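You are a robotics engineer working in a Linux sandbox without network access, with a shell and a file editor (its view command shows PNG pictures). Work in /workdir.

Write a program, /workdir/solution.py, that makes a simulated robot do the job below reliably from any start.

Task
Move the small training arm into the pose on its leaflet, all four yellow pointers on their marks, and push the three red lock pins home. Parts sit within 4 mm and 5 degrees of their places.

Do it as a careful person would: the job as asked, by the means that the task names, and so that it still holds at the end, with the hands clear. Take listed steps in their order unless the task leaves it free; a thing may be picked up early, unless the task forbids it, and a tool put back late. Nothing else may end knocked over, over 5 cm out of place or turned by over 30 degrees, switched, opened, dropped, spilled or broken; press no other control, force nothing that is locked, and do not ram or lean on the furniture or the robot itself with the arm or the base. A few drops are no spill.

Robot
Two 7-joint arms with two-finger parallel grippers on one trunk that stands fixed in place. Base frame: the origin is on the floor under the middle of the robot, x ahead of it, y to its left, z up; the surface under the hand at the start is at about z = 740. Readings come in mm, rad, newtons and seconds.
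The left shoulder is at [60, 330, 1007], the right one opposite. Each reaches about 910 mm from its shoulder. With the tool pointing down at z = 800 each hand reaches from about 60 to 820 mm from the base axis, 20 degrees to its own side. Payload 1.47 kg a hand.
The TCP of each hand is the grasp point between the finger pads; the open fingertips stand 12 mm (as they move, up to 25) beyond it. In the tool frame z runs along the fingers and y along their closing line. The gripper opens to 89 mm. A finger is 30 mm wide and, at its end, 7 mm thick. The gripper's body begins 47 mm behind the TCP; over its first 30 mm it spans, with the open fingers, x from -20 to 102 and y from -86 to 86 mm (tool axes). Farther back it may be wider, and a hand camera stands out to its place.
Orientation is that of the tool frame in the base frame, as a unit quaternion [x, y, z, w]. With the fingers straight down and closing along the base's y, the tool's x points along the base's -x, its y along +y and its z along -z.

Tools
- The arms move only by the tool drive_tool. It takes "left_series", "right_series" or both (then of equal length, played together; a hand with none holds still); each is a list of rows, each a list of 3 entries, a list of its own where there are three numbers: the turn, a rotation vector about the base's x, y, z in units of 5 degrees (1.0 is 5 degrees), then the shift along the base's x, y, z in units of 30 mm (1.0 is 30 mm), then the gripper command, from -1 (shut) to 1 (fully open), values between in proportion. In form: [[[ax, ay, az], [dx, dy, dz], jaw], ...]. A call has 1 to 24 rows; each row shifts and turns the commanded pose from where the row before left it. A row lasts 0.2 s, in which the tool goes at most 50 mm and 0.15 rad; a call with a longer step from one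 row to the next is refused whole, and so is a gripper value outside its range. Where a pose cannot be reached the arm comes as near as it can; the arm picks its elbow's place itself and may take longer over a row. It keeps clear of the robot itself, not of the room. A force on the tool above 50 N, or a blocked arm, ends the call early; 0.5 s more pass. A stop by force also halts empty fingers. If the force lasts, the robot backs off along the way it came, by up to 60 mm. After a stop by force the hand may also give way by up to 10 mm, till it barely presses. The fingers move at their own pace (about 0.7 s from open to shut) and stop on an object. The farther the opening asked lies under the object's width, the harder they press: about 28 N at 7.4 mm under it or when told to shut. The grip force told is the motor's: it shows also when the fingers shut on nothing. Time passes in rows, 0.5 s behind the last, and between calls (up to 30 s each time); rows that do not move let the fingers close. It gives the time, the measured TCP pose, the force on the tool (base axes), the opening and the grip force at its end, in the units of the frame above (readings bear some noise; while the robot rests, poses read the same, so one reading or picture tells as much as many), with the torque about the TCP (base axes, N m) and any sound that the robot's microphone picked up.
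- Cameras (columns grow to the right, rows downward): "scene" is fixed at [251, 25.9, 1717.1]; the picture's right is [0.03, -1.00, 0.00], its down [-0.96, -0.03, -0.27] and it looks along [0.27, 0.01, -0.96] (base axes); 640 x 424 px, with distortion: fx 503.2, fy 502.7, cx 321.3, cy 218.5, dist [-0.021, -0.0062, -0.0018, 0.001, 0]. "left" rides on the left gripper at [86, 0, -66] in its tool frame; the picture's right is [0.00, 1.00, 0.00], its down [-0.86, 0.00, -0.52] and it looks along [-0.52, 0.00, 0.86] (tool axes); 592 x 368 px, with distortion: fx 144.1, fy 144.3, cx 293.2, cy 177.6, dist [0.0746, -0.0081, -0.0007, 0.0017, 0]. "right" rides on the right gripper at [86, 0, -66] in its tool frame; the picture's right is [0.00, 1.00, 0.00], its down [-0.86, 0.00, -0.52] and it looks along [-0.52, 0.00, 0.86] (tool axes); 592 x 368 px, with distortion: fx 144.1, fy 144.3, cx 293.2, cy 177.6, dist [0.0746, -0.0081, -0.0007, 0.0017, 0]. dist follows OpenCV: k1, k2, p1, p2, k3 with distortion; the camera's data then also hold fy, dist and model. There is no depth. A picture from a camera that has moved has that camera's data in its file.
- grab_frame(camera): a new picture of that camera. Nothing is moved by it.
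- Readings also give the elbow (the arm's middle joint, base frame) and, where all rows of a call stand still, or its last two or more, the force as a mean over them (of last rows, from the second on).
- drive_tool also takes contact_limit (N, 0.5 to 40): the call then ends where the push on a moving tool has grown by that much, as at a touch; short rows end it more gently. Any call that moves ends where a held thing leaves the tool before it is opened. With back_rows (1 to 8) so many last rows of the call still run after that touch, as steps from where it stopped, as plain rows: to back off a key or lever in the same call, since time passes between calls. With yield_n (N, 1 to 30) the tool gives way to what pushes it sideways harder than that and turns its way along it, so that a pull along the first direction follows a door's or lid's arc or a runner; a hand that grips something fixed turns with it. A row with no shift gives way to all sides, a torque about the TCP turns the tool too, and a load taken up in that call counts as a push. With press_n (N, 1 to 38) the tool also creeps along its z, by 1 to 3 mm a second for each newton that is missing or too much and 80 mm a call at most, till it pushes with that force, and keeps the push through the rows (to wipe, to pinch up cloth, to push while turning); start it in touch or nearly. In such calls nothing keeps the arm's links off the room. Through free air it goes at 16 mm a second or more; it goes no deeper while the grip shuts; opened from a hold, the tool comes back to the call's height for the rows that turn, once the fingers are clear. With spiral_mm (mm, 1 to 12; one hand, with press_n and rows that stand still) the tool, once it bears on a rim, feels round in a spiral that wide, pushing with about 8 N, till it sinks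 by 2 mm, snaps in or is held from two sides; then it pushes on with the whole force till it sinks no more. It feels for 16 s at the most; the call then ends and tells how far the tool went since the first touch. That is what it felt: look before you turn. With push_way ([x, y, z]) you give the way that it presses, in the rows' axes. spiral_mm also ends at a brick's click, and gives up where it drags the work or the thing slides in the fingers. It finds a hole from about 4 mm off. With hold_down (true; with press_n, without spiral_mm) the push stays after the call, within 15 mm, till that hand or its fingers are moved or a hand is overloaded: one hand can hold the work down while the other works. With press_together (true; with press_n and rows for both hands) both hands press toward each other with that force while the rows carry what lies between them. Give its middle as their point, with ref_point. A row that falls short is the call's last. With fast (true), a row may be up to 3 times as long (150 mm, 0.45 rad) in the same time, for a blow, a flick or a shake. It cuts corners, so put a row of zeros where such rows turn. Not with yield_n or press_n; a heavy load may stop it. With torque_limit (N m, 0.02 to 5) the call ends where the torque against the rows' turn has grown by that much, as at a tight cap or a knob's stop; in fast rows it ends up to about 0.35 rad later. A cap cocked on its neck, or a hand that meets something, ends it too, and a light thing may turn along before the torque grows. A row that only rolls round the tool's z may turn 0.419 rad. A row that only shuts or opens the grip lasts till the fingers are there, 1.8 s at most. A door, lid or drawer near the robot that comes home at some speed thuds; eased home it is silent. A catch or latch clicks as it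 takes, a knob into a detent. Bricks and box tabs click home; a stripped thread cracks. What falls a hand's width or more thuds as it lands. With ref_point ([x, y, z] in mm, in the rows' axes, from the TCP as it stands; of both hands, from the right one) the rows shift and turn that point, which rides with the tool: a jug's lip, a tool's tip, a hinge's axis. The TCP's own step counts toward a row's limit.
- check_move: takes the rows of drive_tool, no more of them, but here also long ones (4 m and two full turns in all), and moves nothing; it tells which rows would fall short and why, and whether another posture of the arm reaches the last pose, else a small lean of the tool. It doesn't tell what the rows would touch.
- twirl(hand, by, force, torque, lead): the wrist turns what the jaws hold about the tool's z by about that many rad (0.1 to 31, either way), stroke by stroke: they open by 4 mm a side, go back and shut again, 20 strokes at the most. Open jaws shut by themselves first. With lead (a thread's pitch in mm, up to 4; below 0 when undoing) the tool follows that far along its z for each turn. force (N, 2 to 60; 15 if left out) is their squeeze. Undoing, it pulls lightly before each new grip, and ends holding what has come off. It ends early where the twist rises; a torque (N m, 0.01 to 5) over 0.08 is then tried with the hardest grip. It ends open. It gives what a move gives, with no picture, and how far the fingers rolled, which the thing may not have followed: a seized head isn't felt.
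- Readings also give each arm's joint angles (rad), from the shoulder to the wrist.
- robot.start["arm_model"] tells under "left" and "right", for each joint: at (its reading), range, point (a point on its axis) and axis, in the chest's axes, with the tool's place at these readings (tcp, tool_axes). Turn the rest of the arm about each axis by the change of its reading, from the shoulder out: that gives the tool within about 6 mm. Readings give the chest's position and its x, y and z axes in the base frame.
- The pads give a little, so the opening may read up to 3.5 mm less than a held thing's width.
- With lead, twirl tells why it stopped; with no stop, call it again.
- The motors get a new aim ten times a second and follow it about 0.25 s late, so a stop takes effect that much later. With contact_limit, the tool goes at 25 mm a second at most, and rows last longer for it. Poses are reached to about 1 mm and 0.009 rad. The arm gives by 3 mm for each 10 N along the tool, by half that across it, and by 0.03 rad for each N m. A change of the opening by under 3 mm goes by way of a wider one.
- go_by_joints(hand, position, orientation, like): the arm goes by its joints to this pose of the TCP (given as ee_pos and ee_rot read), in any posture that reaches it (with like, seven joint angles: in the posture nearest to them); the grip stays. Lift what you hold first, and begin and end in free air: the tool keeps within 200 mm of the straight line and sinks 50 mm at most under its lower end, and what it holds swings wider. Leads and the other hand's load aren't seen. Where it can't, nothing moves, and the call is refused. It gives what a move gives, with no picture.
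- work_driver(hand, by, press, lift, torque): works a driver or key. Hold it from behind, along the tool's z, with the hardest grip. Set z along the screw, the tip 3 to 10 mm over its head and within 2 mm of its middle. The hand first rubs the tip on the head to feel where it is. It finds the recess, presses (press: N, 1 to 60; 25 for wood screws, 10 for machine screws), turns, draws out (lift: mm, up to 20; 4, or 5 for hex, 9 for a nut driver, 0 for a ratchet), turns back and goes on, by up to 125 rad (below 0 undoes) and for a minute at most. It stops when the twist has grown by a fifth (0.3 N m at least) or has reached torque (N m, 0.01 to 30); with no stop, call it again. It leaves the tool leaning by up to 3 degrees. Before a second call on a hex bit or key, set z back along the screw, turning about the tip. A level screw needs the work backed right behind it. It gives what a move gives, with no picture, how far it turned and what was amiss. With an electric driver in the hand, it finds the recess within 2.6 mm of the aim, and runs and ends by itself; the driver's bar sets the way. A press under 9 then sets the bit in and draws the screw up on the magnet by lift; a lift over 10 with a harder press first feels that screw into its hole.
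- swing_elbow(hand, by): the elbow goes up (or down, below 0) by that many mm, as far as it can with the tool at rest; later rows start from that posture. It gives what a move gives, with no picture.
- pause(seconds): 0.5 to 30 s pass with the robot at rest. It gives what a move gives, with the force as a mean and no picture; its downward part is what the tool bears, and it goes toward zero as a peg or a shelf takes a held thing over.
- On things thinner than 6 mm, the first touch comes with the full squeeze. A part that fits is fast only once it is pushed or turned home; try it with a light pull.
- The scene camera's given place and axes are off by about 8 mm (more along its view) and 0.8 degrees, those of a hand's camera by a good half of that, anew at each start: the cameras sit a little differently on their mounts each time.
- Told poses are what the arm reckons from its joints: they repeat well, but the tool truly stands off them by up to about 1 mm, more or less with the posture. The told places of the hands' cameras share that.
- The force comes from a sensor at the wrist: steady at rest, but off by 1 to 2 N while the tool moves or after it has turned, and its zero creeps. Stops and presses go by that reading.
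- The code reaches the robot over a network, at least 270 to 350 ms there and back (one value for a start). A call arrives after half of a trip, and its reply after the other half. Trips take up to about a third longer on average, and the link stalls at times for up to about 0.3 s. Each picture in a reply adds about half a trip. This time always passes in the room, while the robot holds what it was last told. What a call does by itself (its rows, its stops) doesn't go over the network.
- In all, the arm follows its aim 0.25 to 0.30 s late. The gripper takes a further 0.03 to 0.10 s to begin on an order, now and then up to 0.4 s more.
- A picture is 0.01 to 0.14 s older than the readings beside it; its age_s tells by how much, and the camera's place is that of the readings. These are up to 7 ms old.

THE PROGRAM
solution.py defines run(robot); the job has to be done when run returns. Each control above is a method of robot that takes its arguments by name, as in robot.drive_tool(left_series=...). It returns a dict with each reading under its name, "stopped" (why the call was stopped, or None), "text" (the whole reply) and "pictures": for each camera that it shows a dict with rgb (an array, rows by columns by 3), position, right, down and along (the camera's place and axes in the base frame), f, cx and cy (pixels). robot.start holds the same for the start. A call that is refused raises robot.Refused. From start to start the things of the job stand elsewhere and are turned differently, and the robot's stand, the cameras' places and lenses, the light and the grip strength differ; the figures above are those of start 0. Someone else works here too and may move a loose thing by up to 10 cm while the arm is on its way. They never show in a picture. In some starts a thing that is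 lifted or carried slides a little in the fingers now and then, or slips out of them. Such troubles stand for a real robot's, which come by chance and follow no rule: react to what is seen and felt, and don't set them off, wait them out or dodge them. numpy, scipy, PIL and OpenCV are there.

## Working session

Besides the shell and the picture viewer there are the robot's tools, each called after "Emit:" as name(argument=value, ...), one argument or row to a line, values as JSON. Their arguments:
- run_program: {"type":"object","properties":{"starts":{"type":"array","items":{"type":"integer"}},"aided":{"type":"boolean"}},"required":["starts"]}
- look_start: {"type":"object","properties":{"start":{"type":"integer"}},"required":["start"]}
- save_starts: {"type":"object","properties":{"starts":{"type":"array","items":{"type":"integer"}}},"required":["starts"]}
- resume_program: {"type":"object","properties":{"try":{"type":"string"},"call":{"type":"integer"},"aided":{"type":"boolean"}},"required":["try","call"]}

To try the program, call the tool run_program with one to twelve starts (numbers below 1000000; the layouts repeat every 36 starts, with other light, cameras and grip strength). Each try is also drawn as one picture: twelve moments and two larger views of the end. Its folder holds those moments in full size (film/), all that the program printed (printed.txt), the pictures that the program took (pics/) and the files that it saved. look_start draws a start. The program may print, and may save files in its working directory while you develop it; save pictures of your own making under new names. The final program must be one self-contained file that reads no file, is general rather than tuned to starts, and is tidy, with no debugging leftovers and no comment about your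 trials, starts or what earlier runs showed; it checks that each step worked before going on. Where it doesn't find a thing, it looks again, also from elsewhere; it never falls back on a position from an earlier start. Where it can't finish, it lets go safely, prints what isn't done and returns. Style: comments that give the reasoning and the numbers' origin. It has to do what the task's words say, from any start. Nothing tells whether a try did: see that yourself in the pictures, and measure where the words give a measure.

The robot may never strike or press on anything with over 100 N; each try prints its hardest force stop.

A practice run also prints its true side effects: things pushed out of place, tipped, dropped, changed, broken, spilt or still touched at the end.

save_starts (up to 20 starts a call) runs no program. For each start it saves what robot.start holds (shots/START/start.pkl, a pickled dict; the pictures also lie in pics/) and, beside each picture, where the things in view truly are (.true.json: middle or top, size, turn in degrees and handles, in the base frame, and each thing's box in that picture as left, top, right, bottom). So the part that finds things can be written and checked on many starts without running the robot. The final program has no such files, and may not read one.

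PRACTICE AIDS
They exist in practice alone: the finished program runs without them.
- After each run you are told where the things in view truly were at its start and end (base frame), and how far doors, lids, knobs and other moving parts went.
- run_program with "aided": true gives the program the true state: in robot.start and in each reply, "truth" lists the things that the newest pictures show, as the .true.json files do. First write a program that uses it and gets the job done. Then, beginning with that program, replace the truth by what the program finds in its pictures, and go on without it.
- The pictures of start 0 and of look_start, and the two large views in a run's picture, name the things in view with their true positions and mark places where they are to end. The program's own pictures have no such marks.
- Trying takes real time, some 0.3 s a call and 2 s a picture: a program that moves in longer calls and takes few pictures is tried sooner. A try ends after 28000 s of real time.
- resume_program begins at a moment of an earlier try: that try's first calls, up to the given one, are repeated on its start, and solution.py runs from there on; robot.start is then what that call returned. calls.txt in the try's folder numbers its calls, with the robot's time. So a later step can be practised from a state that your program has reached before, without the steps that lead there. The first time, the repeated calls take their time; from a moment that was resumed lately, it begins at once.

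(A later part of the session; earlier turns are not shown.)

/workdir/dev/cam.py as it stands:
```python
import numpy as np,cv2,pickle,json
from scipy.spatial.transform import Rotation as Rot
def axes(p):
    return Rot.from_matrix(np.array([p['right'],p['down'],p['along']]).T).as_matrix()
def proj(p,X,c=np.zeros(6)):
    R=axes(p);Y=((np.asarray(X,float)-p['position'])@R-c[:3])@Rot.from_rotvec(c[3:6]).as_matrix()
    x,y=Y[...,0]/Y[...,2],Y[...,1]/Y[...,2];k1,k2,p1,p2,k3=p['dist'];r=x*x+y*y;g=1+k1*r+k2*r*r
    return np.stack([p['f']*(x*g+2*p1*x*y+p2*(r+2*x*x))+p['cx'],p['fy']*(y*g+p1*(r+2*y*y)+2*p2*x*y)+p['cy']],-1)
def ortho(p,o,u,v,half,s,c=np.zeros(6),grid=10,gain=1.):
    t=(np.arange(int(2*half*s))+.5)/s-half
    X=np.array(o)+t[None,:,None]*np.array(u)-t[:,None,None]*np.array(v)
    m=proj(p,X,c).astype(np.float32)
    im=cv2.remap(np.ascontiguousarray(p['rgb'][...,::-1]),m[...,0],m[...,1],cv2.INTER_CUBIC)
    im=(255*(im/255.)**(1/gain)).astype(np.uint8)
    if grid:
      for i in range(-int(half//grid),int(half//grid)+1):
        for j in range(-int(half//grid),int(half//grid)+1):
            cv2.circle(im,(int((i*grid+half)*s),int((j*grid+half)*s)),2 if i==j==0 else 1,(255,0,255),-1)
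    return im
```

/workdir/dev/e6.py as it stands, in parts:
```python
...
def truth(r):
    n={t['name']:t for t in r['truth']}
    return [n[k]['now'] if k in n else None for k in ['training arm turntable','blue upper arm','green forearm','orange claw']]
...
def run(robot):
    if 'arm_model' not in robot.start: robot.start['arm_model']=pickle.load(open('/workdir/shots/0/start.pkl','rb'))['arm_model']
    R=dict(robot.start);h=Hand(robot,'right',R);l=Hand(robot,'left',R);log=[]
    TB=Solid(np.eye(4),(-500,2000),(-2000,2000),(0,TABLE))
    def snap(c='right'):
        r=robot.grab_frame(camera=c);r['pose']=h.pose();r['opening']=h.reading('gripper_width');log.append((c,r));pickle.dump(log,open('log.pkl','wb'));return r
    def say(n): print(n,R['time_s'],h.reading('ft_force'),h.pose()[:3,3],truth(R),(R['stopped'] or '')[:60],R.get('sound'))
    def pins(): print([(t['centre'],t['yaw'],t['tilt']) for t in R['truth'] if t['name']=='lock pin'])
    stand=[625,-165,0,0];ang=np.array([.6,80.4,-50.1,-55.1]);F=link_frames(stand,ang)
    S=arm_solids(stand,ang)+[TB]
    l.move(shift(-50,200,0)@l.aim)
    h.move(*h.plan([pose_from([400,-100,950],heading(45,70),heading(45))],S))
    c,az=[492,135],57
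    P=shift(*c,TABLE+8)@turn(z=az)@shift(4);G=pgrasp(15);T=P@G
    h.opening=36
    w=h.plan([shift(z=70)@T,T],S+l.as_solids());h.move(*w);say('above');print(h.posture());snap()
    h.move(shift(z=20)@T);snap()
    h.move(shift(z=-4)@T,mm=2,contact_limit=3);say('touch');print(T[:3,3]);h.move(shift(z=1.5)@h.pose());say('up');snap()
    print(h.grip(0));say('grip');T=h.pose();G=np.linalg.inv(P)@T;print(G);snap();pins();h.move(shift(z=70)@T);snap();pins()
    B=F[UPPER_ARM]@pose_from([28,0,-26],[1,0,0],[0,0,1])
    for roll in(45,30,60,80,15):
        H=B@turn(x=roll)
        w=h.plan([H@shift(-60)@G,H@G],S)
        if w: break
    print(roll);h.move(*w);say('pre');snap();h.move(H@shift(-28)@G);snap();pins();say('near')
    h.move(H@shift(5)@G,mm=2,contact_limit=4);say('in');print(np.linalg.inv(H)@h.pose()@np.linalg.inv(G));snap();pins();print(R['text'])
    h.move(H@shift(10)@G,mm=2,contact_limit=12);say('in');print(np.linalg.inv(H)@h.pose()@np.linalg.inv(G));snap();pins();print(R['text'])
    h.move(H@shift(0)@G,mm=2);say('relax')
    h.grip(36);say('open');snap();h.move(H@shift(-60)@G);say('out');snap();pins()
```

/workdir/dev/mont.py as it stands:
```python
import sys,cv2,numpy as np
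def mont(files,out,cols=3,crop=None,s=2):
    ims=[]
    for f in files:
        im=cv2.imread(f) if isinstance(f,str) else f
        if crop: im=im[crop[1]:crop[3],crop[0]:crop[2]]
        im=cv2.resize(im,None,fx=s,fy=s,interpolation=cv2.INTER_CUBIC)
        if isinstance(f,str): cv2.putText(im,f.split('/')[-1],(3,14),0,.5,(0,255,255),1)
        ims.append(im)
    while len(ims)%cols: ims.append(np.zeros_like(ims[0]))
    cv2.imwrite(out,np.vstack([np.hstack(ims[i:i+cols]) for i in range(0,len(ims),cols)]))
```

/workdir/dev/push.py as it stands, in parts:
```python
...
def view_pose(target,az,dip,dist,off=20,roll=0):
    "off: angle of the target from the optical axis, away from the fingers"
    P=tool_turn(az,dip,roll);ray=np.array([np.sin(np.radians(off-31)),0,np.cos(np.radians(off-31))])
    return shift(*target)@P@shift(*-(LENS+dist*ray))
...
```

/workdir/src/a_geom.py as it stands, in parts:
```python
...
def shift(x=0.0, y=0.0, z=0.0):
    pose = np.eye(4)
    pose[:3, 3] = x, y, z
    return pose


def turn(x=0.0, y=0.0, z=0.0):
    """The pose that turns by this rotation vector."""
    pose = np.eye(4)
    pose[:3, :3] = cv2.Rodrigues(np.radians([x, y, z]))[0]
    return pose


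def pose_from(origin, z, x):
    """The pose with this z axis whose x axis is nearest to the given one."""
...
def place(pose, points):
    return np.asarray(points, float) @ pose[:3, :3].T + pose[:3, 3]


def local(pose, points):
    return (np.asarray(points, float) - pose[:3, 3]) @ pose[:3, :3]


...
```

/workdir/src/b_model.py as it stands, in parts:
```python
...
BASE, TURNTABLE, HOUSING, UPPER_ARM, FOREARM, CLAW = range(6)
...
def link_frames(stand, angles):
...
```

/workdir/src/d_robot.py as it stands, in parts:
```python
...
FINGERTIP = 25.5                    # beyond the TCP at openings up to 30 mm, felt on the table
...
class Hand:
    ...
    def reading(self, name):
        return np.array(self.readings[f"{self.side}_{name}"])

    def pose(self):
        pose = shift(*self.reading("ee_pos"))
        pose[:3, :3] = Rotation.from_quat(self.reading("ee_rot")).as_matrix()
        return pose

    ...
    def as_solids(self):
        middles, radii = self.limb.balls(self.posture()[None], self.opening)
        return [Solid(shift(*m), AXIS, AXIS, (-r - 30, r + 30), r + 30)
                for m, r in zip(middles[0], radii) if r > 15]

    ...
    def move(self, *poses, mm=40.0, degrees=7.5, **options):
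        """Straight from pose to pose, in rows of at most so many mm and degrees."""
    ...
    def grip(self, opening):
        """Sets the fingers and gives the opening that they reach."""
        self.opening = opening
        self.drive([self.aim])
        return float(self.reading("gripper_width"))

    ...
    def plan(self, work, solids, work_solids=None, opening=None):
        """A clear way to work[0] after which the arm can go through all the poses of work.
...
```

```bash
cd /workdir && grep -v "^left\|^right\|^chest" runs/010_start0/printed.txt | head -40; ls runs/010_start0/pics | grep png | tail -12; cd dev; python -c "
from mont import *
import pickle
L=pickle.load(open('../runs/010_start0/log.pkl','rb'))
mont([l[1]['pictures']['right']['rgb'][...,::-1] for l in L],'/tmp/a.png',4,(180,40,410,330),2)
"
```

```text
above 101.1 [-1.1  4.6 -1.8] [484.7 121.  839.8] [0.6, 80.4, -50.1, -55.1]  None
[ 1.12  0.52 -0.34  1.84  0.37  0.58  2.7 ]
touch 106.9 [0.4 0.  0.4] [484.4 121.1 767.3] [0.6, 80.4, -50.1, -55.1] stopped in row 12 (right hand): the force on the tool change None
[483.5  121.92 769.51]
up 108.0 [0.2 0.1 0. ] [484.1 121.2 768.2] [0.6, 80.4, -50.1, -55.1]  None
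15.7
grip 109.8 [ 0.2 -0.1  0. ] [484.1 121.2 768.2] [0.6, 80.4, -50.1, -55.1]  None
[[ -0.97   0.     0.26 -19.88]
 [  0.     1.    -0.01  -0.89]
 [ -0.26  -0.    -0.97  20.2 ]
 [  0.     0.     0.     1.  ]]
[([672.0, 47.0, 748.0], 81.0, 90), ([493.0, 134.0, 748.0], -33.0, 90), ([667.0, -32.0, 748.0], 7.0, 90)]
[([672.0, 47.0, 748.0], 81.0, 90), ([492.0, 134.0, 817.0], -33.0, 90), ([667.0, -32.0, 748.0], 7.0, 90)]
45
pre 114.9 [1.5 1.8 1.3] [ 519.3 -173.9  876. ] [0.6, 80.4, -50.1, -55.1]  None
[([672.0, 47.0, 748.0], 81.0, 90), ([566.0, -162.0, 859.0], -89.0, 90), ([667.0, -32.0, 748.0], 7.0, 90)]
near 116.5 [1.8 1.4 1.6] [ 551.7 -173.8  874.9] [0.6, 80.4, -50.1, -55.1]  None
in 120.1 [ 0.4  1.6 -0.5] [ 568.9 -172.4  875.7] [0.6, 80.3, -50.2, -55.1] stopped in row 12 (right hand): the force on the tool change None
[[  1.    -0.01   0.   -10.32]
 [  0.01   1.     0.     0.92]
 [ -0.    -0.     1.    -0.45]
 [  0.     0.     0.     1.  ]]
[([672.0, 47.0, 748.0], 81.0, 90), ([584.0, -160.0, 859.0], -89.0, 90), ([667.0, -32.0, 748.0], 7.0, 90)]
time_s: 120.1
stopped in row 12 (right hand): the force on the tool changed by as much as was asked; the commanded pose now lies on the row's line, as far along as the tool got
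in 122.5 [-0.9  2.5  0.2] [ 570.3 -172.7  876.1] [0.6, 80.3, -50.2, -55.2] stopped in row 5 (right hand): the force on the tool changed None
[[ 1.   -0.01  0.01 -9.16]
 [ 0.01  1.   -0.01  1.13]
 [-0.01  0.01  1.   -0.16]
 [ 0.    0.    0.    1.  ]]
[([672.0, 47.0, 748.0], 81.0, 90), ([585.0, -160.0, 860.0], -89.0, 90), ([667.0, -32.0, 748.0], 7.0, 90)]
time_s: 122.5
stopped in row 5 (right hand): the force on the tool changed by as much as was asked; the commanded pose now lies on the row's line, as far along as the tool got
relax 124.9 [-18.5   0.9   8.2] [ 571.6 -171.8  875.5] [0.6, 79.2, -50.2, -55.2]  None
open 127.0 [-0.2  0.   0.3] [ 572.1 -171.5  875.3] [0.6, 78.4, -50.3, -55.2]  None
out 129.0 [0.1 0.2 0.1] [ 518.9 -174.1  875. ] [0.6, 78.4, -50.3, -55.2]  None
[([672.0, 47.0, 748.0], 81.0, 90), ([587.0, -159.0, 859.0], -90.0, 91), ([667.0, -32.0, 748.0], 7.0, 90)]
067_right.png
069_right.png
073_right.png
075_right.png
077_right.png
080_right.png
082_right.png
084_right.png
087_right.png
090_right.png
093_right.png
```

View /tmp/a.png

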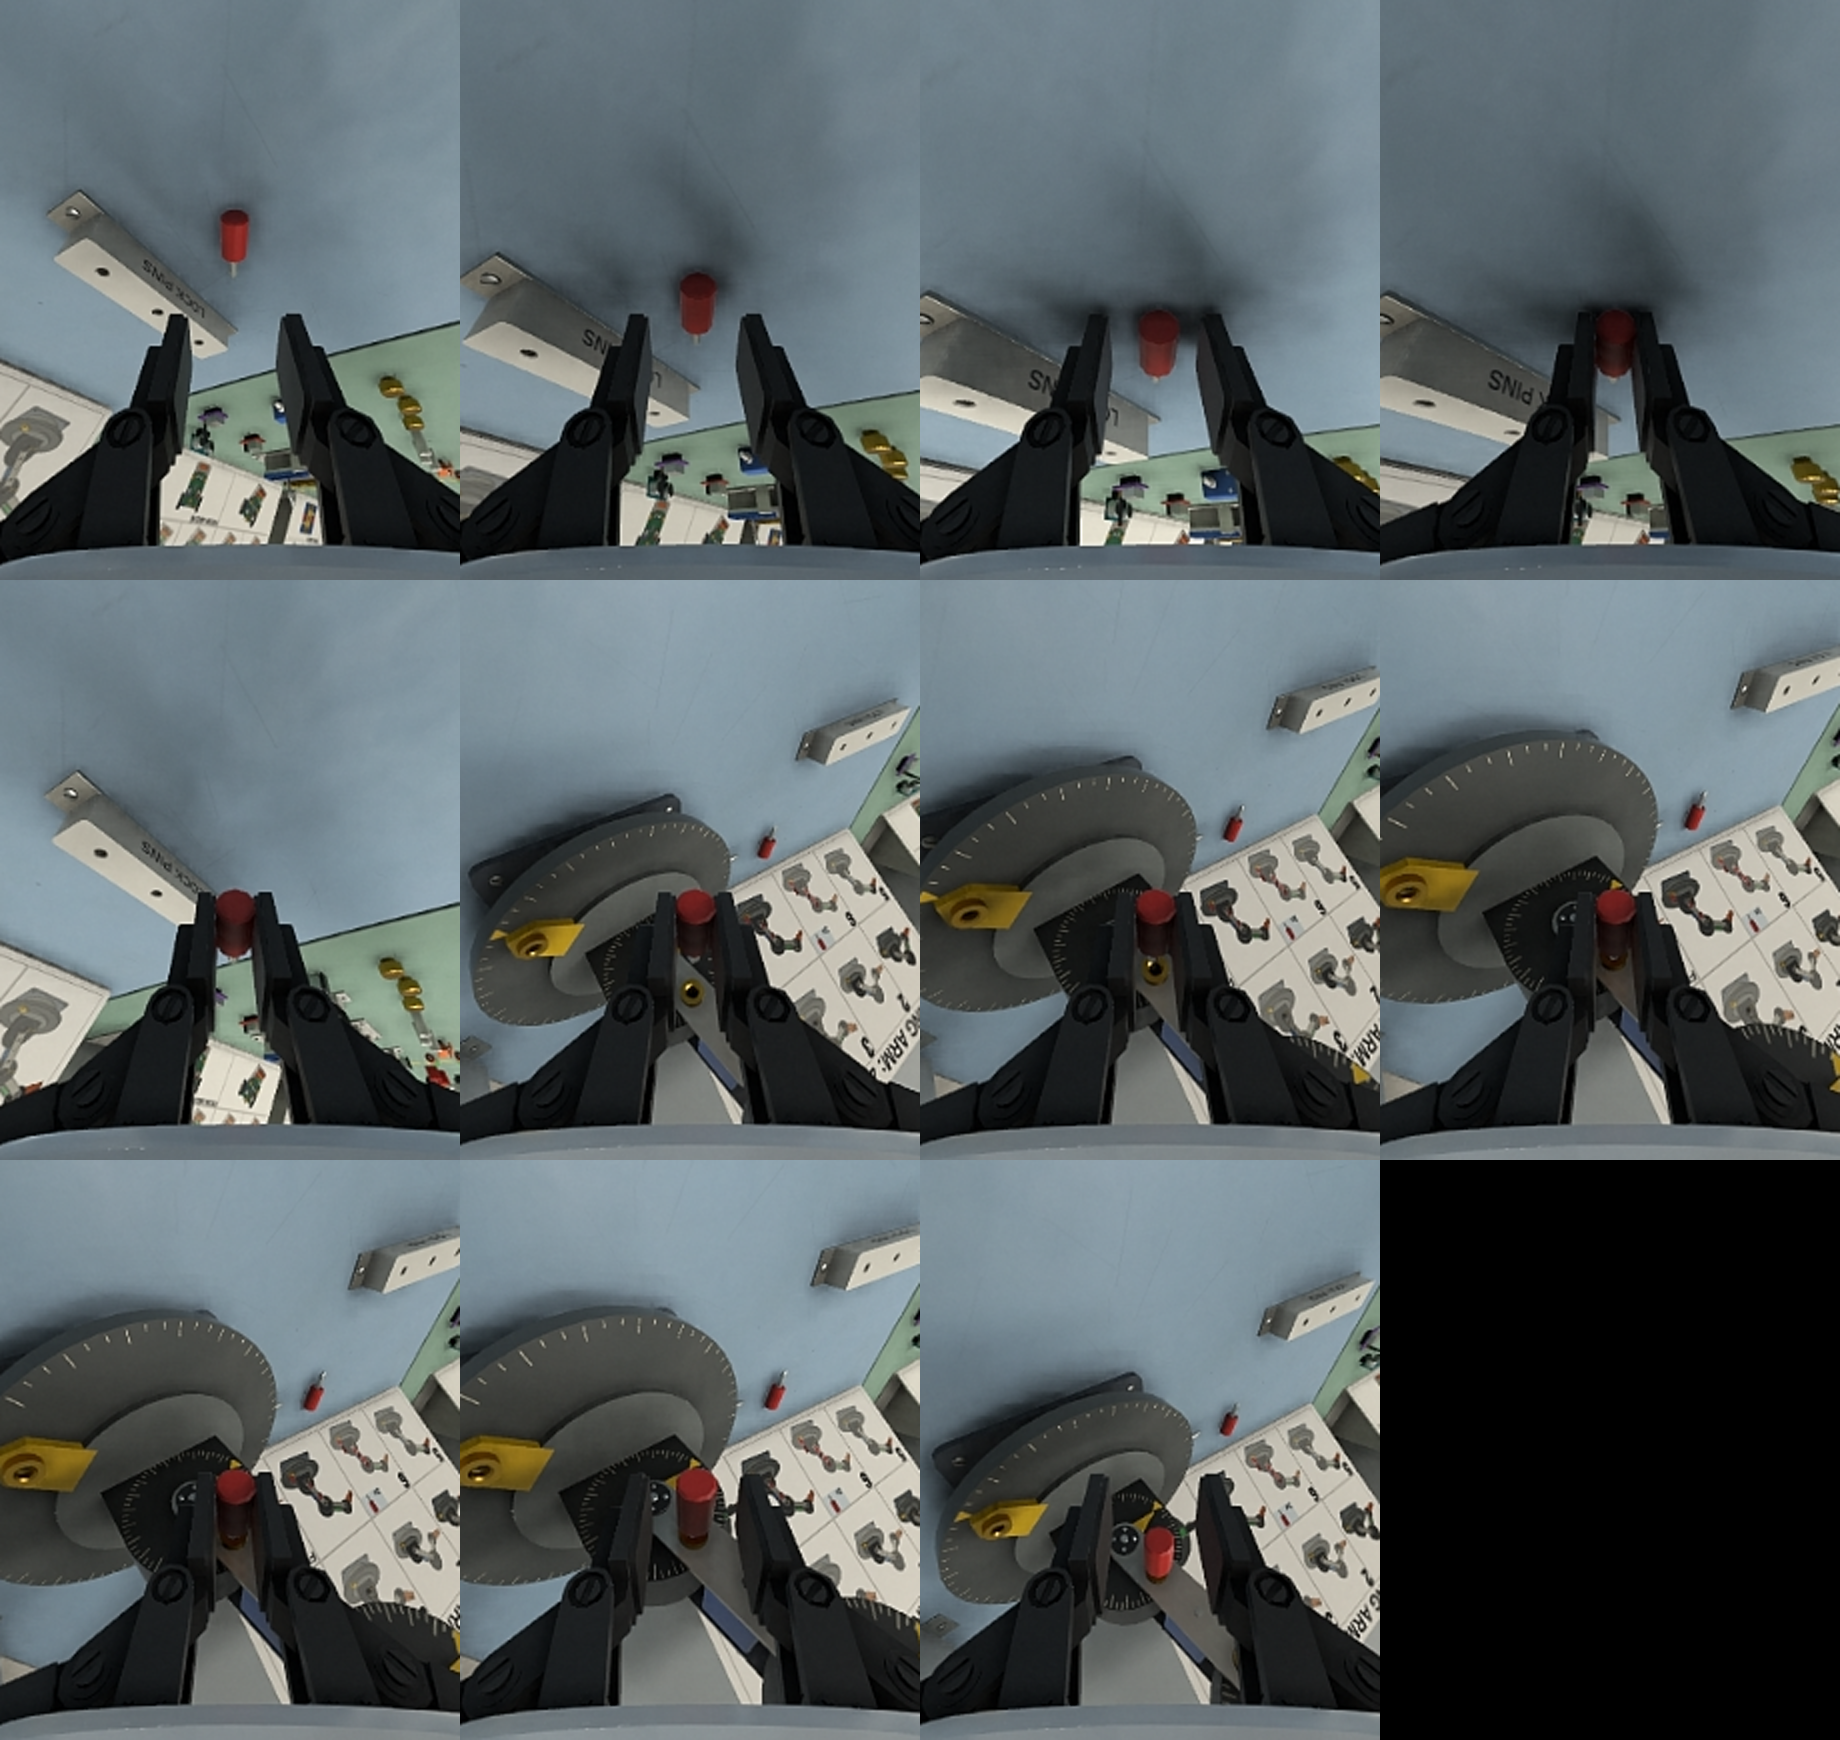

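```bash
cd /workdir && tail -16 runs/010_start0/calls.txt | tr '\n' ';' && python - <<'E'
s=open('dev/e6.py').read()
s=s[:s.index("    l.move(shift(-50")]
s+='''    def say(n): print(n,h.reading('ft_force'),h.reading('wrist_torque'),h.pose()[:3,3],h.aim[:3,3]-h.pose()[:3,3],truth(R)[:3],(R['stopped'] or '')[:30],[x for x in R['text'].split('\\n') if not x.startswith(('left','right','chest','time'))])
    h.opening=0
    l.move(*l.plan([view_pose([590,-165,900],-60,30,260,15,0)],S+h.as_solids()))
    h.move(shift(12)@h.aim,mm=3);say(0);snap('left')
    for i in range(9):
        h.move(shift(1.5)@h.aim,mm=3);say(i)
    snap('left');snap('scene');pins()
'''
open('dev/e7.py','w').write(s)
E
cat src/a_geom.py src/b_model.py src/d_robot.py dev/push.py dev/e7.py > solution.py
```

```text
58 110.1 s grab_frame;59 111.6 s drive_tool;60 111.9 s grab_frame;61 114.9 s drive_tool;62 115.2 s grab_frame;63 116.5 s drive_tool;64 116.8 s grab_frame;65 120.1 s drive_tool;66 120.5 s grab_frame;67 122.5 s drive_tool;68 122.8 s grab_frame;69 124.9 s drive_tool;70 127.0 s drive_tool;71 127.4 s grab_frame;72 129.0 s drive_tool;73 129.3 s grab_frame;
```

Emit:
resume_program(
  try="010_start0",
  call=63,
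  aided=true,
)

```text
start 0: the program ran to its end; ended at 135 s after 14 calls; force stops 0; side effects: pose pin shoulder is still touched; picture: runs/011_start0/film.png
truly, at the start (base frame, mm): lock pin middle [672.0, 47.0, 748.0], turned 81.0 degrees; lock pin middle [492.0, 135.0, 748.0], turned -33.0 degrees; lock pin middle [667.0, -32.0, 748.0], turned 7.0 degrees; green forearm middle [567.0, -96.0, 903.0], turned to -96.0 degrees (shut -105.0, open 20.0); blue upper arm middle [598.0, -132.0, 871.0], turned to 43.0 degrees (shut 30.0, open 120.0); orange claw middle [526.0, -47.0, 829.0], turned to 45.0 degrees (shut -80.0, open 80.0); training arm turntable middle [625.0, -166.0, 819.0], turned to 40.0 degrees (shut -60.0, open 60.0); brass thumb nut middle [455.0, 385.0, 748.0], turned 90.0 degrees; black lead middle [525.0, -380.0, 743.0]; blue gear motor middle [555.0, 385.0, 751.0], turned -90.0 degrees; brass thumb nut middle [449.0, 445.0, 748.0], turned 90.0 degrees; black plug middle [622.0, -353.0, 746.0], turned -90.0 degrees; rover wheel middle [556.0, 465.0, 771.0], turned -180.0 degrees; radio module middle [665.0, 360.0, 760.0], turned -88.0 degrees; brass thumb nut middle [455.0, 505.0, 748.0], turned 90.0 degrees; black plug middle [622.0, -407.0, 746.0], turned -90.0 degrees
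truly, at the end (base frame, mm): lock pin middle [672.0, 47.0, 748.0], turned 81.0 degrees; lock pin middle [586.0, -160.0, 859.0], turned -89.0 degrees; lock pin middle [667.0, -32.0, 748.0], turned 7.0 degrees; blue upper arm middle [625.0, -154.0, 889.0], turned to 79.7 degrees (shut 30.0, open 120.0); training arm turntable middle [624.0, -166.0, 819.0], turned to 0.6 degrees (shut -60.0, open 60.0); green forearm middle [625.0, -136.0, 950.0], turned to -50.4 degrees (shut -105.0, open 20.0); orange claw middle [624.0, -48.0, 990.0], turned to -55.3 degrees (shut -80.0, open 80.0); black plug middle [622.0, -353.0, 746.0], turned -90.0 degrees; black lead middle [525.0, -380.0, 743.0]; red lead middle [525.0, -490.0, 743.0]; leaflet middle [840.0, 64.0, 873.0], turned -95.0 degrees
truly, parts that move: green forearm turns from -105 (shut) to 20 (open) degrees: -96 at the start, -96 to -50.1 on the way, -50.4 at the end; blue upper arm turns from 30 (shut) to 120 (open) degrees: 43 at the start, 43 to 80.4 on the way, 79.7 at the end; orange claw turns from -80 (shut) to 80 (open) degrees: 45 at the start, -55.3 to 45 on the way, -55.3 at the end; training arm turntable turns from -60 (shut) to 60 (open) degrees: 40 at the start, 0.6 to 40 on the way, 0.6 at the end
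0 [0.1 2.4 2.1] [-0.23  0.17  0.1 ] [ 563.5 -173.4  875.3] [ 0.2 -0.3 -0.2] [0.6, 80.3, -50.2]  []
0 [-0.2  3.4  2.2] [-0.22  0.18  0.15] [ 564.7 -173.   875.9] [ 0.5 -0.7 -0.8] [0.6, 80.3, -50.2]  []
1 [-0.7  3.3  2.8] [-0.24  0.21  0.17] [ 565.7 -172.7  875.6] [ 1.  -1.  -0.5] [0.7, 80.3, -50.2]  []
2 [-1.4  3.5  3.1] [-0.28  0.22  0.16] [ 566.5 -172.8  875.8] [ 1.7 -0.9 -0.7] [0.7, 80.3, -50.2]  []
3 [-0.6  3.2  2.5] [-0.24  0.23  0.16] [ 568.7 -172.6  875.9] [ 1.  -1.1 -0.8] [0.7, 80.3, -50.3]  []
4 [-2.9  2.8  3.1] [-0.23  0.22  0.18] [ 569.1 -172.6  876. ] [ 2.1 -1.1 -0.9] [0.7, 80.3, -50.3]  []
5 [-5.4  2.2  3.8] [-0.23  0.24  0.19] [ 569.2 -172.7  876.1] [ 3.5 -1.  -1. ] [0.7, 80.3, -50.3]  []
6 [-7.7  1.8  5. ] [-0.27  0.26  0.2 ] [ 570.  -172.5  875.7] [ 4.2 -1.2 -0.6] [0.7, 80.3, -50.3]  []
7 [-9.8  1.5  5.8] [-0.29  0.27  0.23] [ 570.5 -172.4  875.6] [ 5.2 -1.3 -0.5] [0.6, 80.2, -50.4]  []
8 [-12.    1.8   6.5] [-0.23  0.27  0.29] [ 570.9 -172.4  875.6] [ 6.3 -1.3 -0.5] [0.6, 80.0, -50.4]  []
[([672.0, 47.0, 748.0], 81.0, 90), ([586.0, -160.0, 859.0], -89.0, 90), ([667.0, -32.0, 748.0], 7.0, 90)]
```

```bash
cd /workdir/dev; python -c "
from mont import *
import pickle
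L=pickle.load(open('../runs/011_start0/log.pkl','rb'))
mont([l[1]['pictures']['left']['rgb'][...,::-1] for l in L[1:2]],'/tmp/a.png',1,(220,50,440,220),5)
"; ls ../runs/011_start0/film
```

```text
00_82s.png
01_93s.png
02_93s.png
03_101s.png
04_107s.png
05_115s.png
06_115s.png
07_121s.png
08_128s.png
09_134s.png
10_134s.png
11_135s.png
```

View /tmp/a.png

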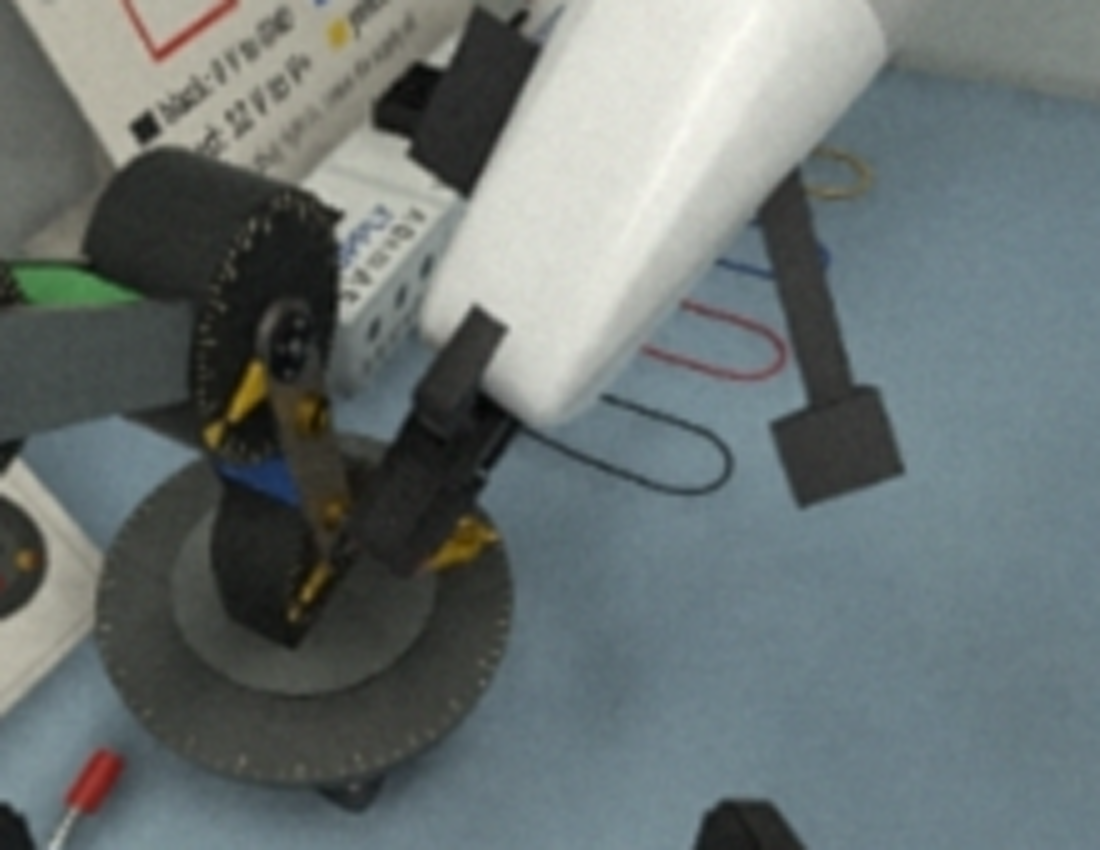

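```bash
cd /workdir/dev && cat > o2.py <<'E'
from sim import *
from cam import *
from mont import *
c=np.load('c0.npy')
V=[]
for run in ['004','008','009']:
    for i,(cam,r) in enumerate(pickle.load(open(f'../runs/{run}_start0/log.pkl','rb'))):
        if cam!='right':continue
        n={t['name']:t for t in r.get('truth',[])}
        try:a=[n[k]['now'] for k in ['training arm turntable','blue upper arm','green forearm','orange claw']]
        except: continue
        V.append((run,i,r['pictures']['right'],a))
ims=[]
for link,pt in [(2,[4.9,27.6,-16]),(4,[-18,-21.4,-16]),(0,[-56.6,-56.6,49])]:
    sc=[]
    for run,i,p,a in V:
        f=link_frames([625,-165,0,0],a)[link];d=local(f,p['position'])-pt
        if abs(a[{2:1,4:2,0:0}[link]]-{2:80,4:-50,0:0}[link])<30: continue
        u=proj(p,place(f,pt),c)
        if not(0<u[0]<592 and 0<u[1]<300):continue
        sc.append((np.linalg.norm(d)**2/abs(d[2]),run,i,p,f))
    sc.sort(key=lambda s:s[0])
    for s,run,i,p,f in sc[:3]:
        print(link,s,run,i);ims.append(ortho(p,place(f,pt),-f[:3,0],f[:3,1],40,6,c,gain=1.8))
sc=sorted([(np.linalg.norm(np.array(p['position'])-q),k,j) for k,(run,i,p,a) in enumerate(V) for j,q in enumerate([[667,-32,748]])])
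for s,k,j in sc[:3]: print(s);ims.append(ortho(V[k][2],[667,-32,748],[0,-1,0],[1,0,0],40,6,c))
mont(ims,'/tmp/a.png',3,None,1)
E
python o2.py
```

```text
2 93.16509804182392 008 4
2 153.99504239510603 004 4
2 196.15668355454537 004 11
4 92.10998764315468 008 26
4 94.08171627495722 008 3
4 117.6833307744522 004 6
0 132.14477498093063 004 16
0 154.45018642803885 004 4
0 164.36488497970228 004 15
174.97662701058104
176.99689262809105
225.0459730810574
```

View /tmp/a.png

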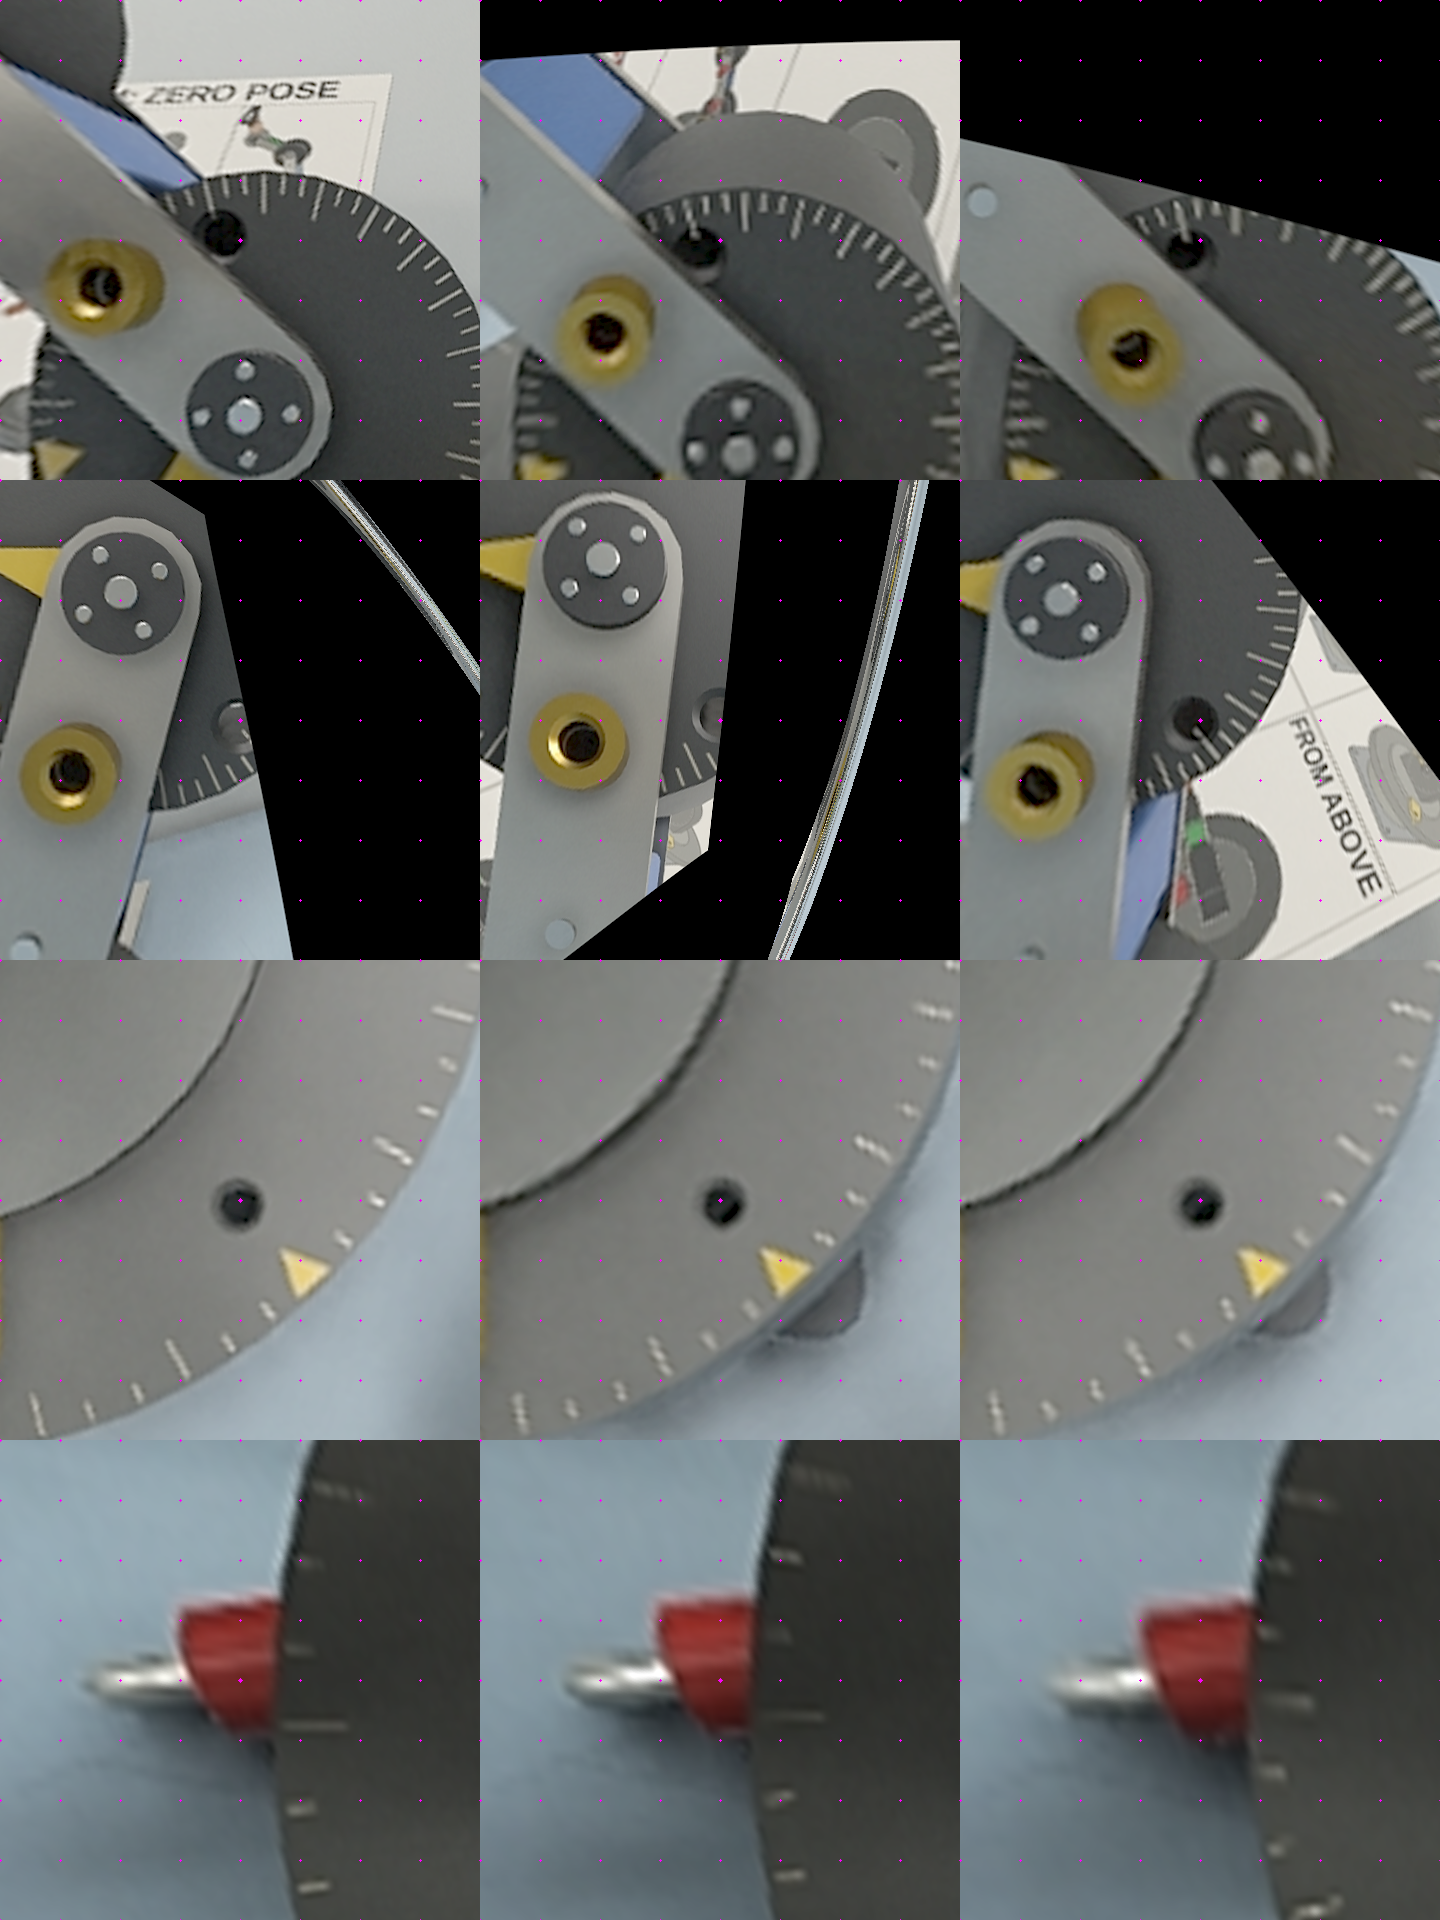

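```bash
cd /workdir && python - <<'E'
s=open('dev/e7.py').read()
s=s[:s.index("    h.opening=0")]
s+='''    H=F[UPPER_ARM]@pose_from([28,0,-26],[1,0,0],[0,0,1])@turn(x=45)
    h.grip(30);say('open');snap();pins()
    h.move(shift(-45)@h.aim);h.grip(0)
    K=turn(y=165)@shift(15,0,-FINGERTIP)
    h.move(H@shift(-44)@K,mm=10);snap()
    for u in np.arange(-40,-19,2):
        h.move(H@shift(u)@K,mm=3);say(u)
    snap();pins();h.move(H@shift(-70)@K);h.grip(60);snap();pins()
'''
open('dev/e8.py','w').write(s)
E
cat src/a_geom.py src/b_model.py src/d_robot.py dev/push.py dev/e8.py > solution.py
```

```text
(no output)
```

Emit:
resume_program(
  try="010_start0",
  call=65,
  aided=true,
)

```text
start 0: the program ran to its end; ended at 144 s after 21 calls; force stops 0; side effects: none; picture: runs/012_start0/film.png
truly, at the start (base frame, mm): lock pin middle [672.0, 47.0, 748.0], turned 81.0 degrees; lock pin middle [492.0, 135.0, 748.0], turned -33.0 degrees; lock pin middle [667.0, -32.0, 748.0], turned 7.0 degrees; green forearm middle [567.0, -96.0, 903.0], turned to -96.0 degrees (shut -105.0, open 20.0); blue upper arm middle [598.0, -132.0, 871.0], turned to 43.0 degrees (shut 30.0, open 120.0); orange claw middle [526.0, -47.0, 829.0], turned to 45.0 degrees (shut -80.0, open 80.0); training arm turntable middle [625.0, -166.0, 819.0], turned to 40.0 degrees (shut -60.0, open 60.0); brass thumb nut middle [455.0, 385.0, 748.0], turned 90.0 degrees; black lead middle [525.0, -380.0, 743.0]; blue gear motor middle [555.0, 385.0, 751.0], turned -90.0 degrees; brass thumb nut middle [449.0, 445.0, 748.0], turned 90.0 degrees; black plug middle [622.0, -353.0, 746.0], turned -90.0 degrees; rover wheel middle [556.0, 465.0, 771.0], turned -180.0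 degrees; radio module middle [665.0, 360.0, 760.0], turned -88.0 degrees; brass thumb nut middle [455.0, 505.0, 748.0], turned 90.0 degrees; black plug middle [622.0, -407.0, 746.0], turned -90.0 degrees
truly, at the end (base frame, mm): lock pin middle [672.0, 47.0, 748.0], turned 81.0 degrees; lock pin middle [594.0, -159.0, 859.0], turned -88.0 degrees; lock pin middle [667.0, -32.0, 748.0], turned 7.0 degrees; blue upper arm middle [624.0, -151.0, 888.0], turned to 76.1 degrees (shut 30.0, open 120.0); training arm turntable middle [624.0, -166.0, 819.0], turned to 2.3 degrees (shut -60.0, open 60.0); green forearm middle [624.0, -129.0, 948.0], turned to -50.4 degrees (shut -105.0, open 20.0); orange claw middle [620.0, -38.0, 982.0], turned to -55.3 degrees (shut -80.0, open 80.0); black plug middle [622.0, -353.0, 746.0], turned -90.0 degrees; black lead middle [525.0, -380.0, 743.0]; black plug middle [622.0, -407.0, 746.0], turned -90.0 degrees; brass thumb nut middle [449.0, 445.0, 748.0], turned 90.0 degrees; brass thumb nut middle [455.0, 385.0, 748.0], turned 90.0 degrees; brass thumb nut middle [455.0, 505.0, 748.0], turned 90.0 degrees; red plug middle [622.0, -463.0, 746.0], turned -90.0 degrees; rover wheel middle [556.0, 465.0, 771.0], turned -180.0 degrees; spacer sleeve middle [460.0, 580.0, 754.0], turned 90.0 degrees
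truly, parts that move: green forearm turns from -105 (shut) to 20 (open) degrees: -96 at the start, -96 to -50.1 on the way, -50.4 at the end; blue upper arm turns from 30 (shut) to 120 (open) degrees: 43 at the start, 43 to 80.4 on the way, 76.1 at the end; orange claw turns from -80 (shut) to 80 (open) degrees: 45 at the start, -55.3 to 45 on the way, -55.3 at the end; training arm turntable turns from -60 (shut) to 60 (open) degrees: 40 at the start, -4.5 to 40 on the way, 2.3 at the end
open [-0.2 -0.3  0. ] [ 0.04 -0.01 -0.01] [ 569.1 -173.7  875.9] [0.1 1.3 0.1] [0.6, 80.3, -50.2]  []
[([672.0, 47.0, 748.0], 81.0, 90), ([584.0, -161.0, 859.0], -88.0, 92), ([667.0, -32.0, 748.0], 7.0, 90)]
-40 [-0.1  0.3  0. ] [-0.03 -0.02 -0.02] [ 537.5 -174.5  875.6] [0.49 1.24 0.92] [0.6, 80.3, -50.2]  []
-38 [-1.1  0.1  0. ] [-0.01  0.04  0.03] [ 539.3 -174.3  875.3] [0.69 1.06 1.22] [0.6, 80.3, -50.2]  []
-36 [-4.3 -0.1  0.2] [-0.01  0.09  0.06] [ 539.6 -174.5  875.4] [2.39 1.28 1.12] [0.6, 80.3, -50.2]  []
-34 [-7.5 -0.6  0.2] [-0.01  0.11  0.07] [ 540.  -174.1  874.8] [3.99 0.9  1.72] [0.6, 80.3, -50.2]  []
-32 [-10.2  -0.8   0.8] [-0.05  0.13  0.1 ] [ 540.6 -173.8  873.5] [5.39 0.62 3.02] [0.6, 80.3, -50.2]  []
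-30 [-14.1  -1.1   0.7] [-0.06  0.2   0.14] [ 541.1 -173.8  873.2] [6.89 0.64 3.32] [0.6, 80.1, -50.3]  []
-28 [-15.7  -1.7   0.9] [0.01 0.2  0.17] [ 541.7 -173.3  873.1] [0. 0. 0.] [0.5, 79.6, -50.3]  []
-26 [-31.5   0.4   3. ] [0.08 0.41 0.36] [ 544.4 -168.4  872.9] [0. 0. 0.] [-3.8, 78.0, -50.3]  []
-24 [-36.5   4.5   3.9] [0.1  0.53 0.49] [ 550.9 -168.8  876.1] [ 3.09 -4.29  0.42] [-4.4, 76.2, -50.4]  ['heard: snap']
-22 [-40.6   3.9   4.7] [0.11 0.57 0.51] [ 551.  -168.7  875.8] [ 4.99 -4.37  0.72] [-4.4, 76.2, -50.4]  []
-20 [-45.1   2.8   6. ] [0.15 0.6  0.56] [ 551.1 -168.6  875.7] [0. 0. 0.] [-4.4, 76.1, -50.4]  []
[([672.0, 47.0, 748.0], 81.0, 90), ([595.0, -156.0, 859.0], -91.0, 92), ([667.0, -32.0, 748.0], 7.0, 90)]
[([672.0, 47.0, 748.0], 81.0, 90), ([594.0, -159.0, 859.0], -88.0, 90), ([667.0, -32.0, 748.0], 7.0, 90)]
```

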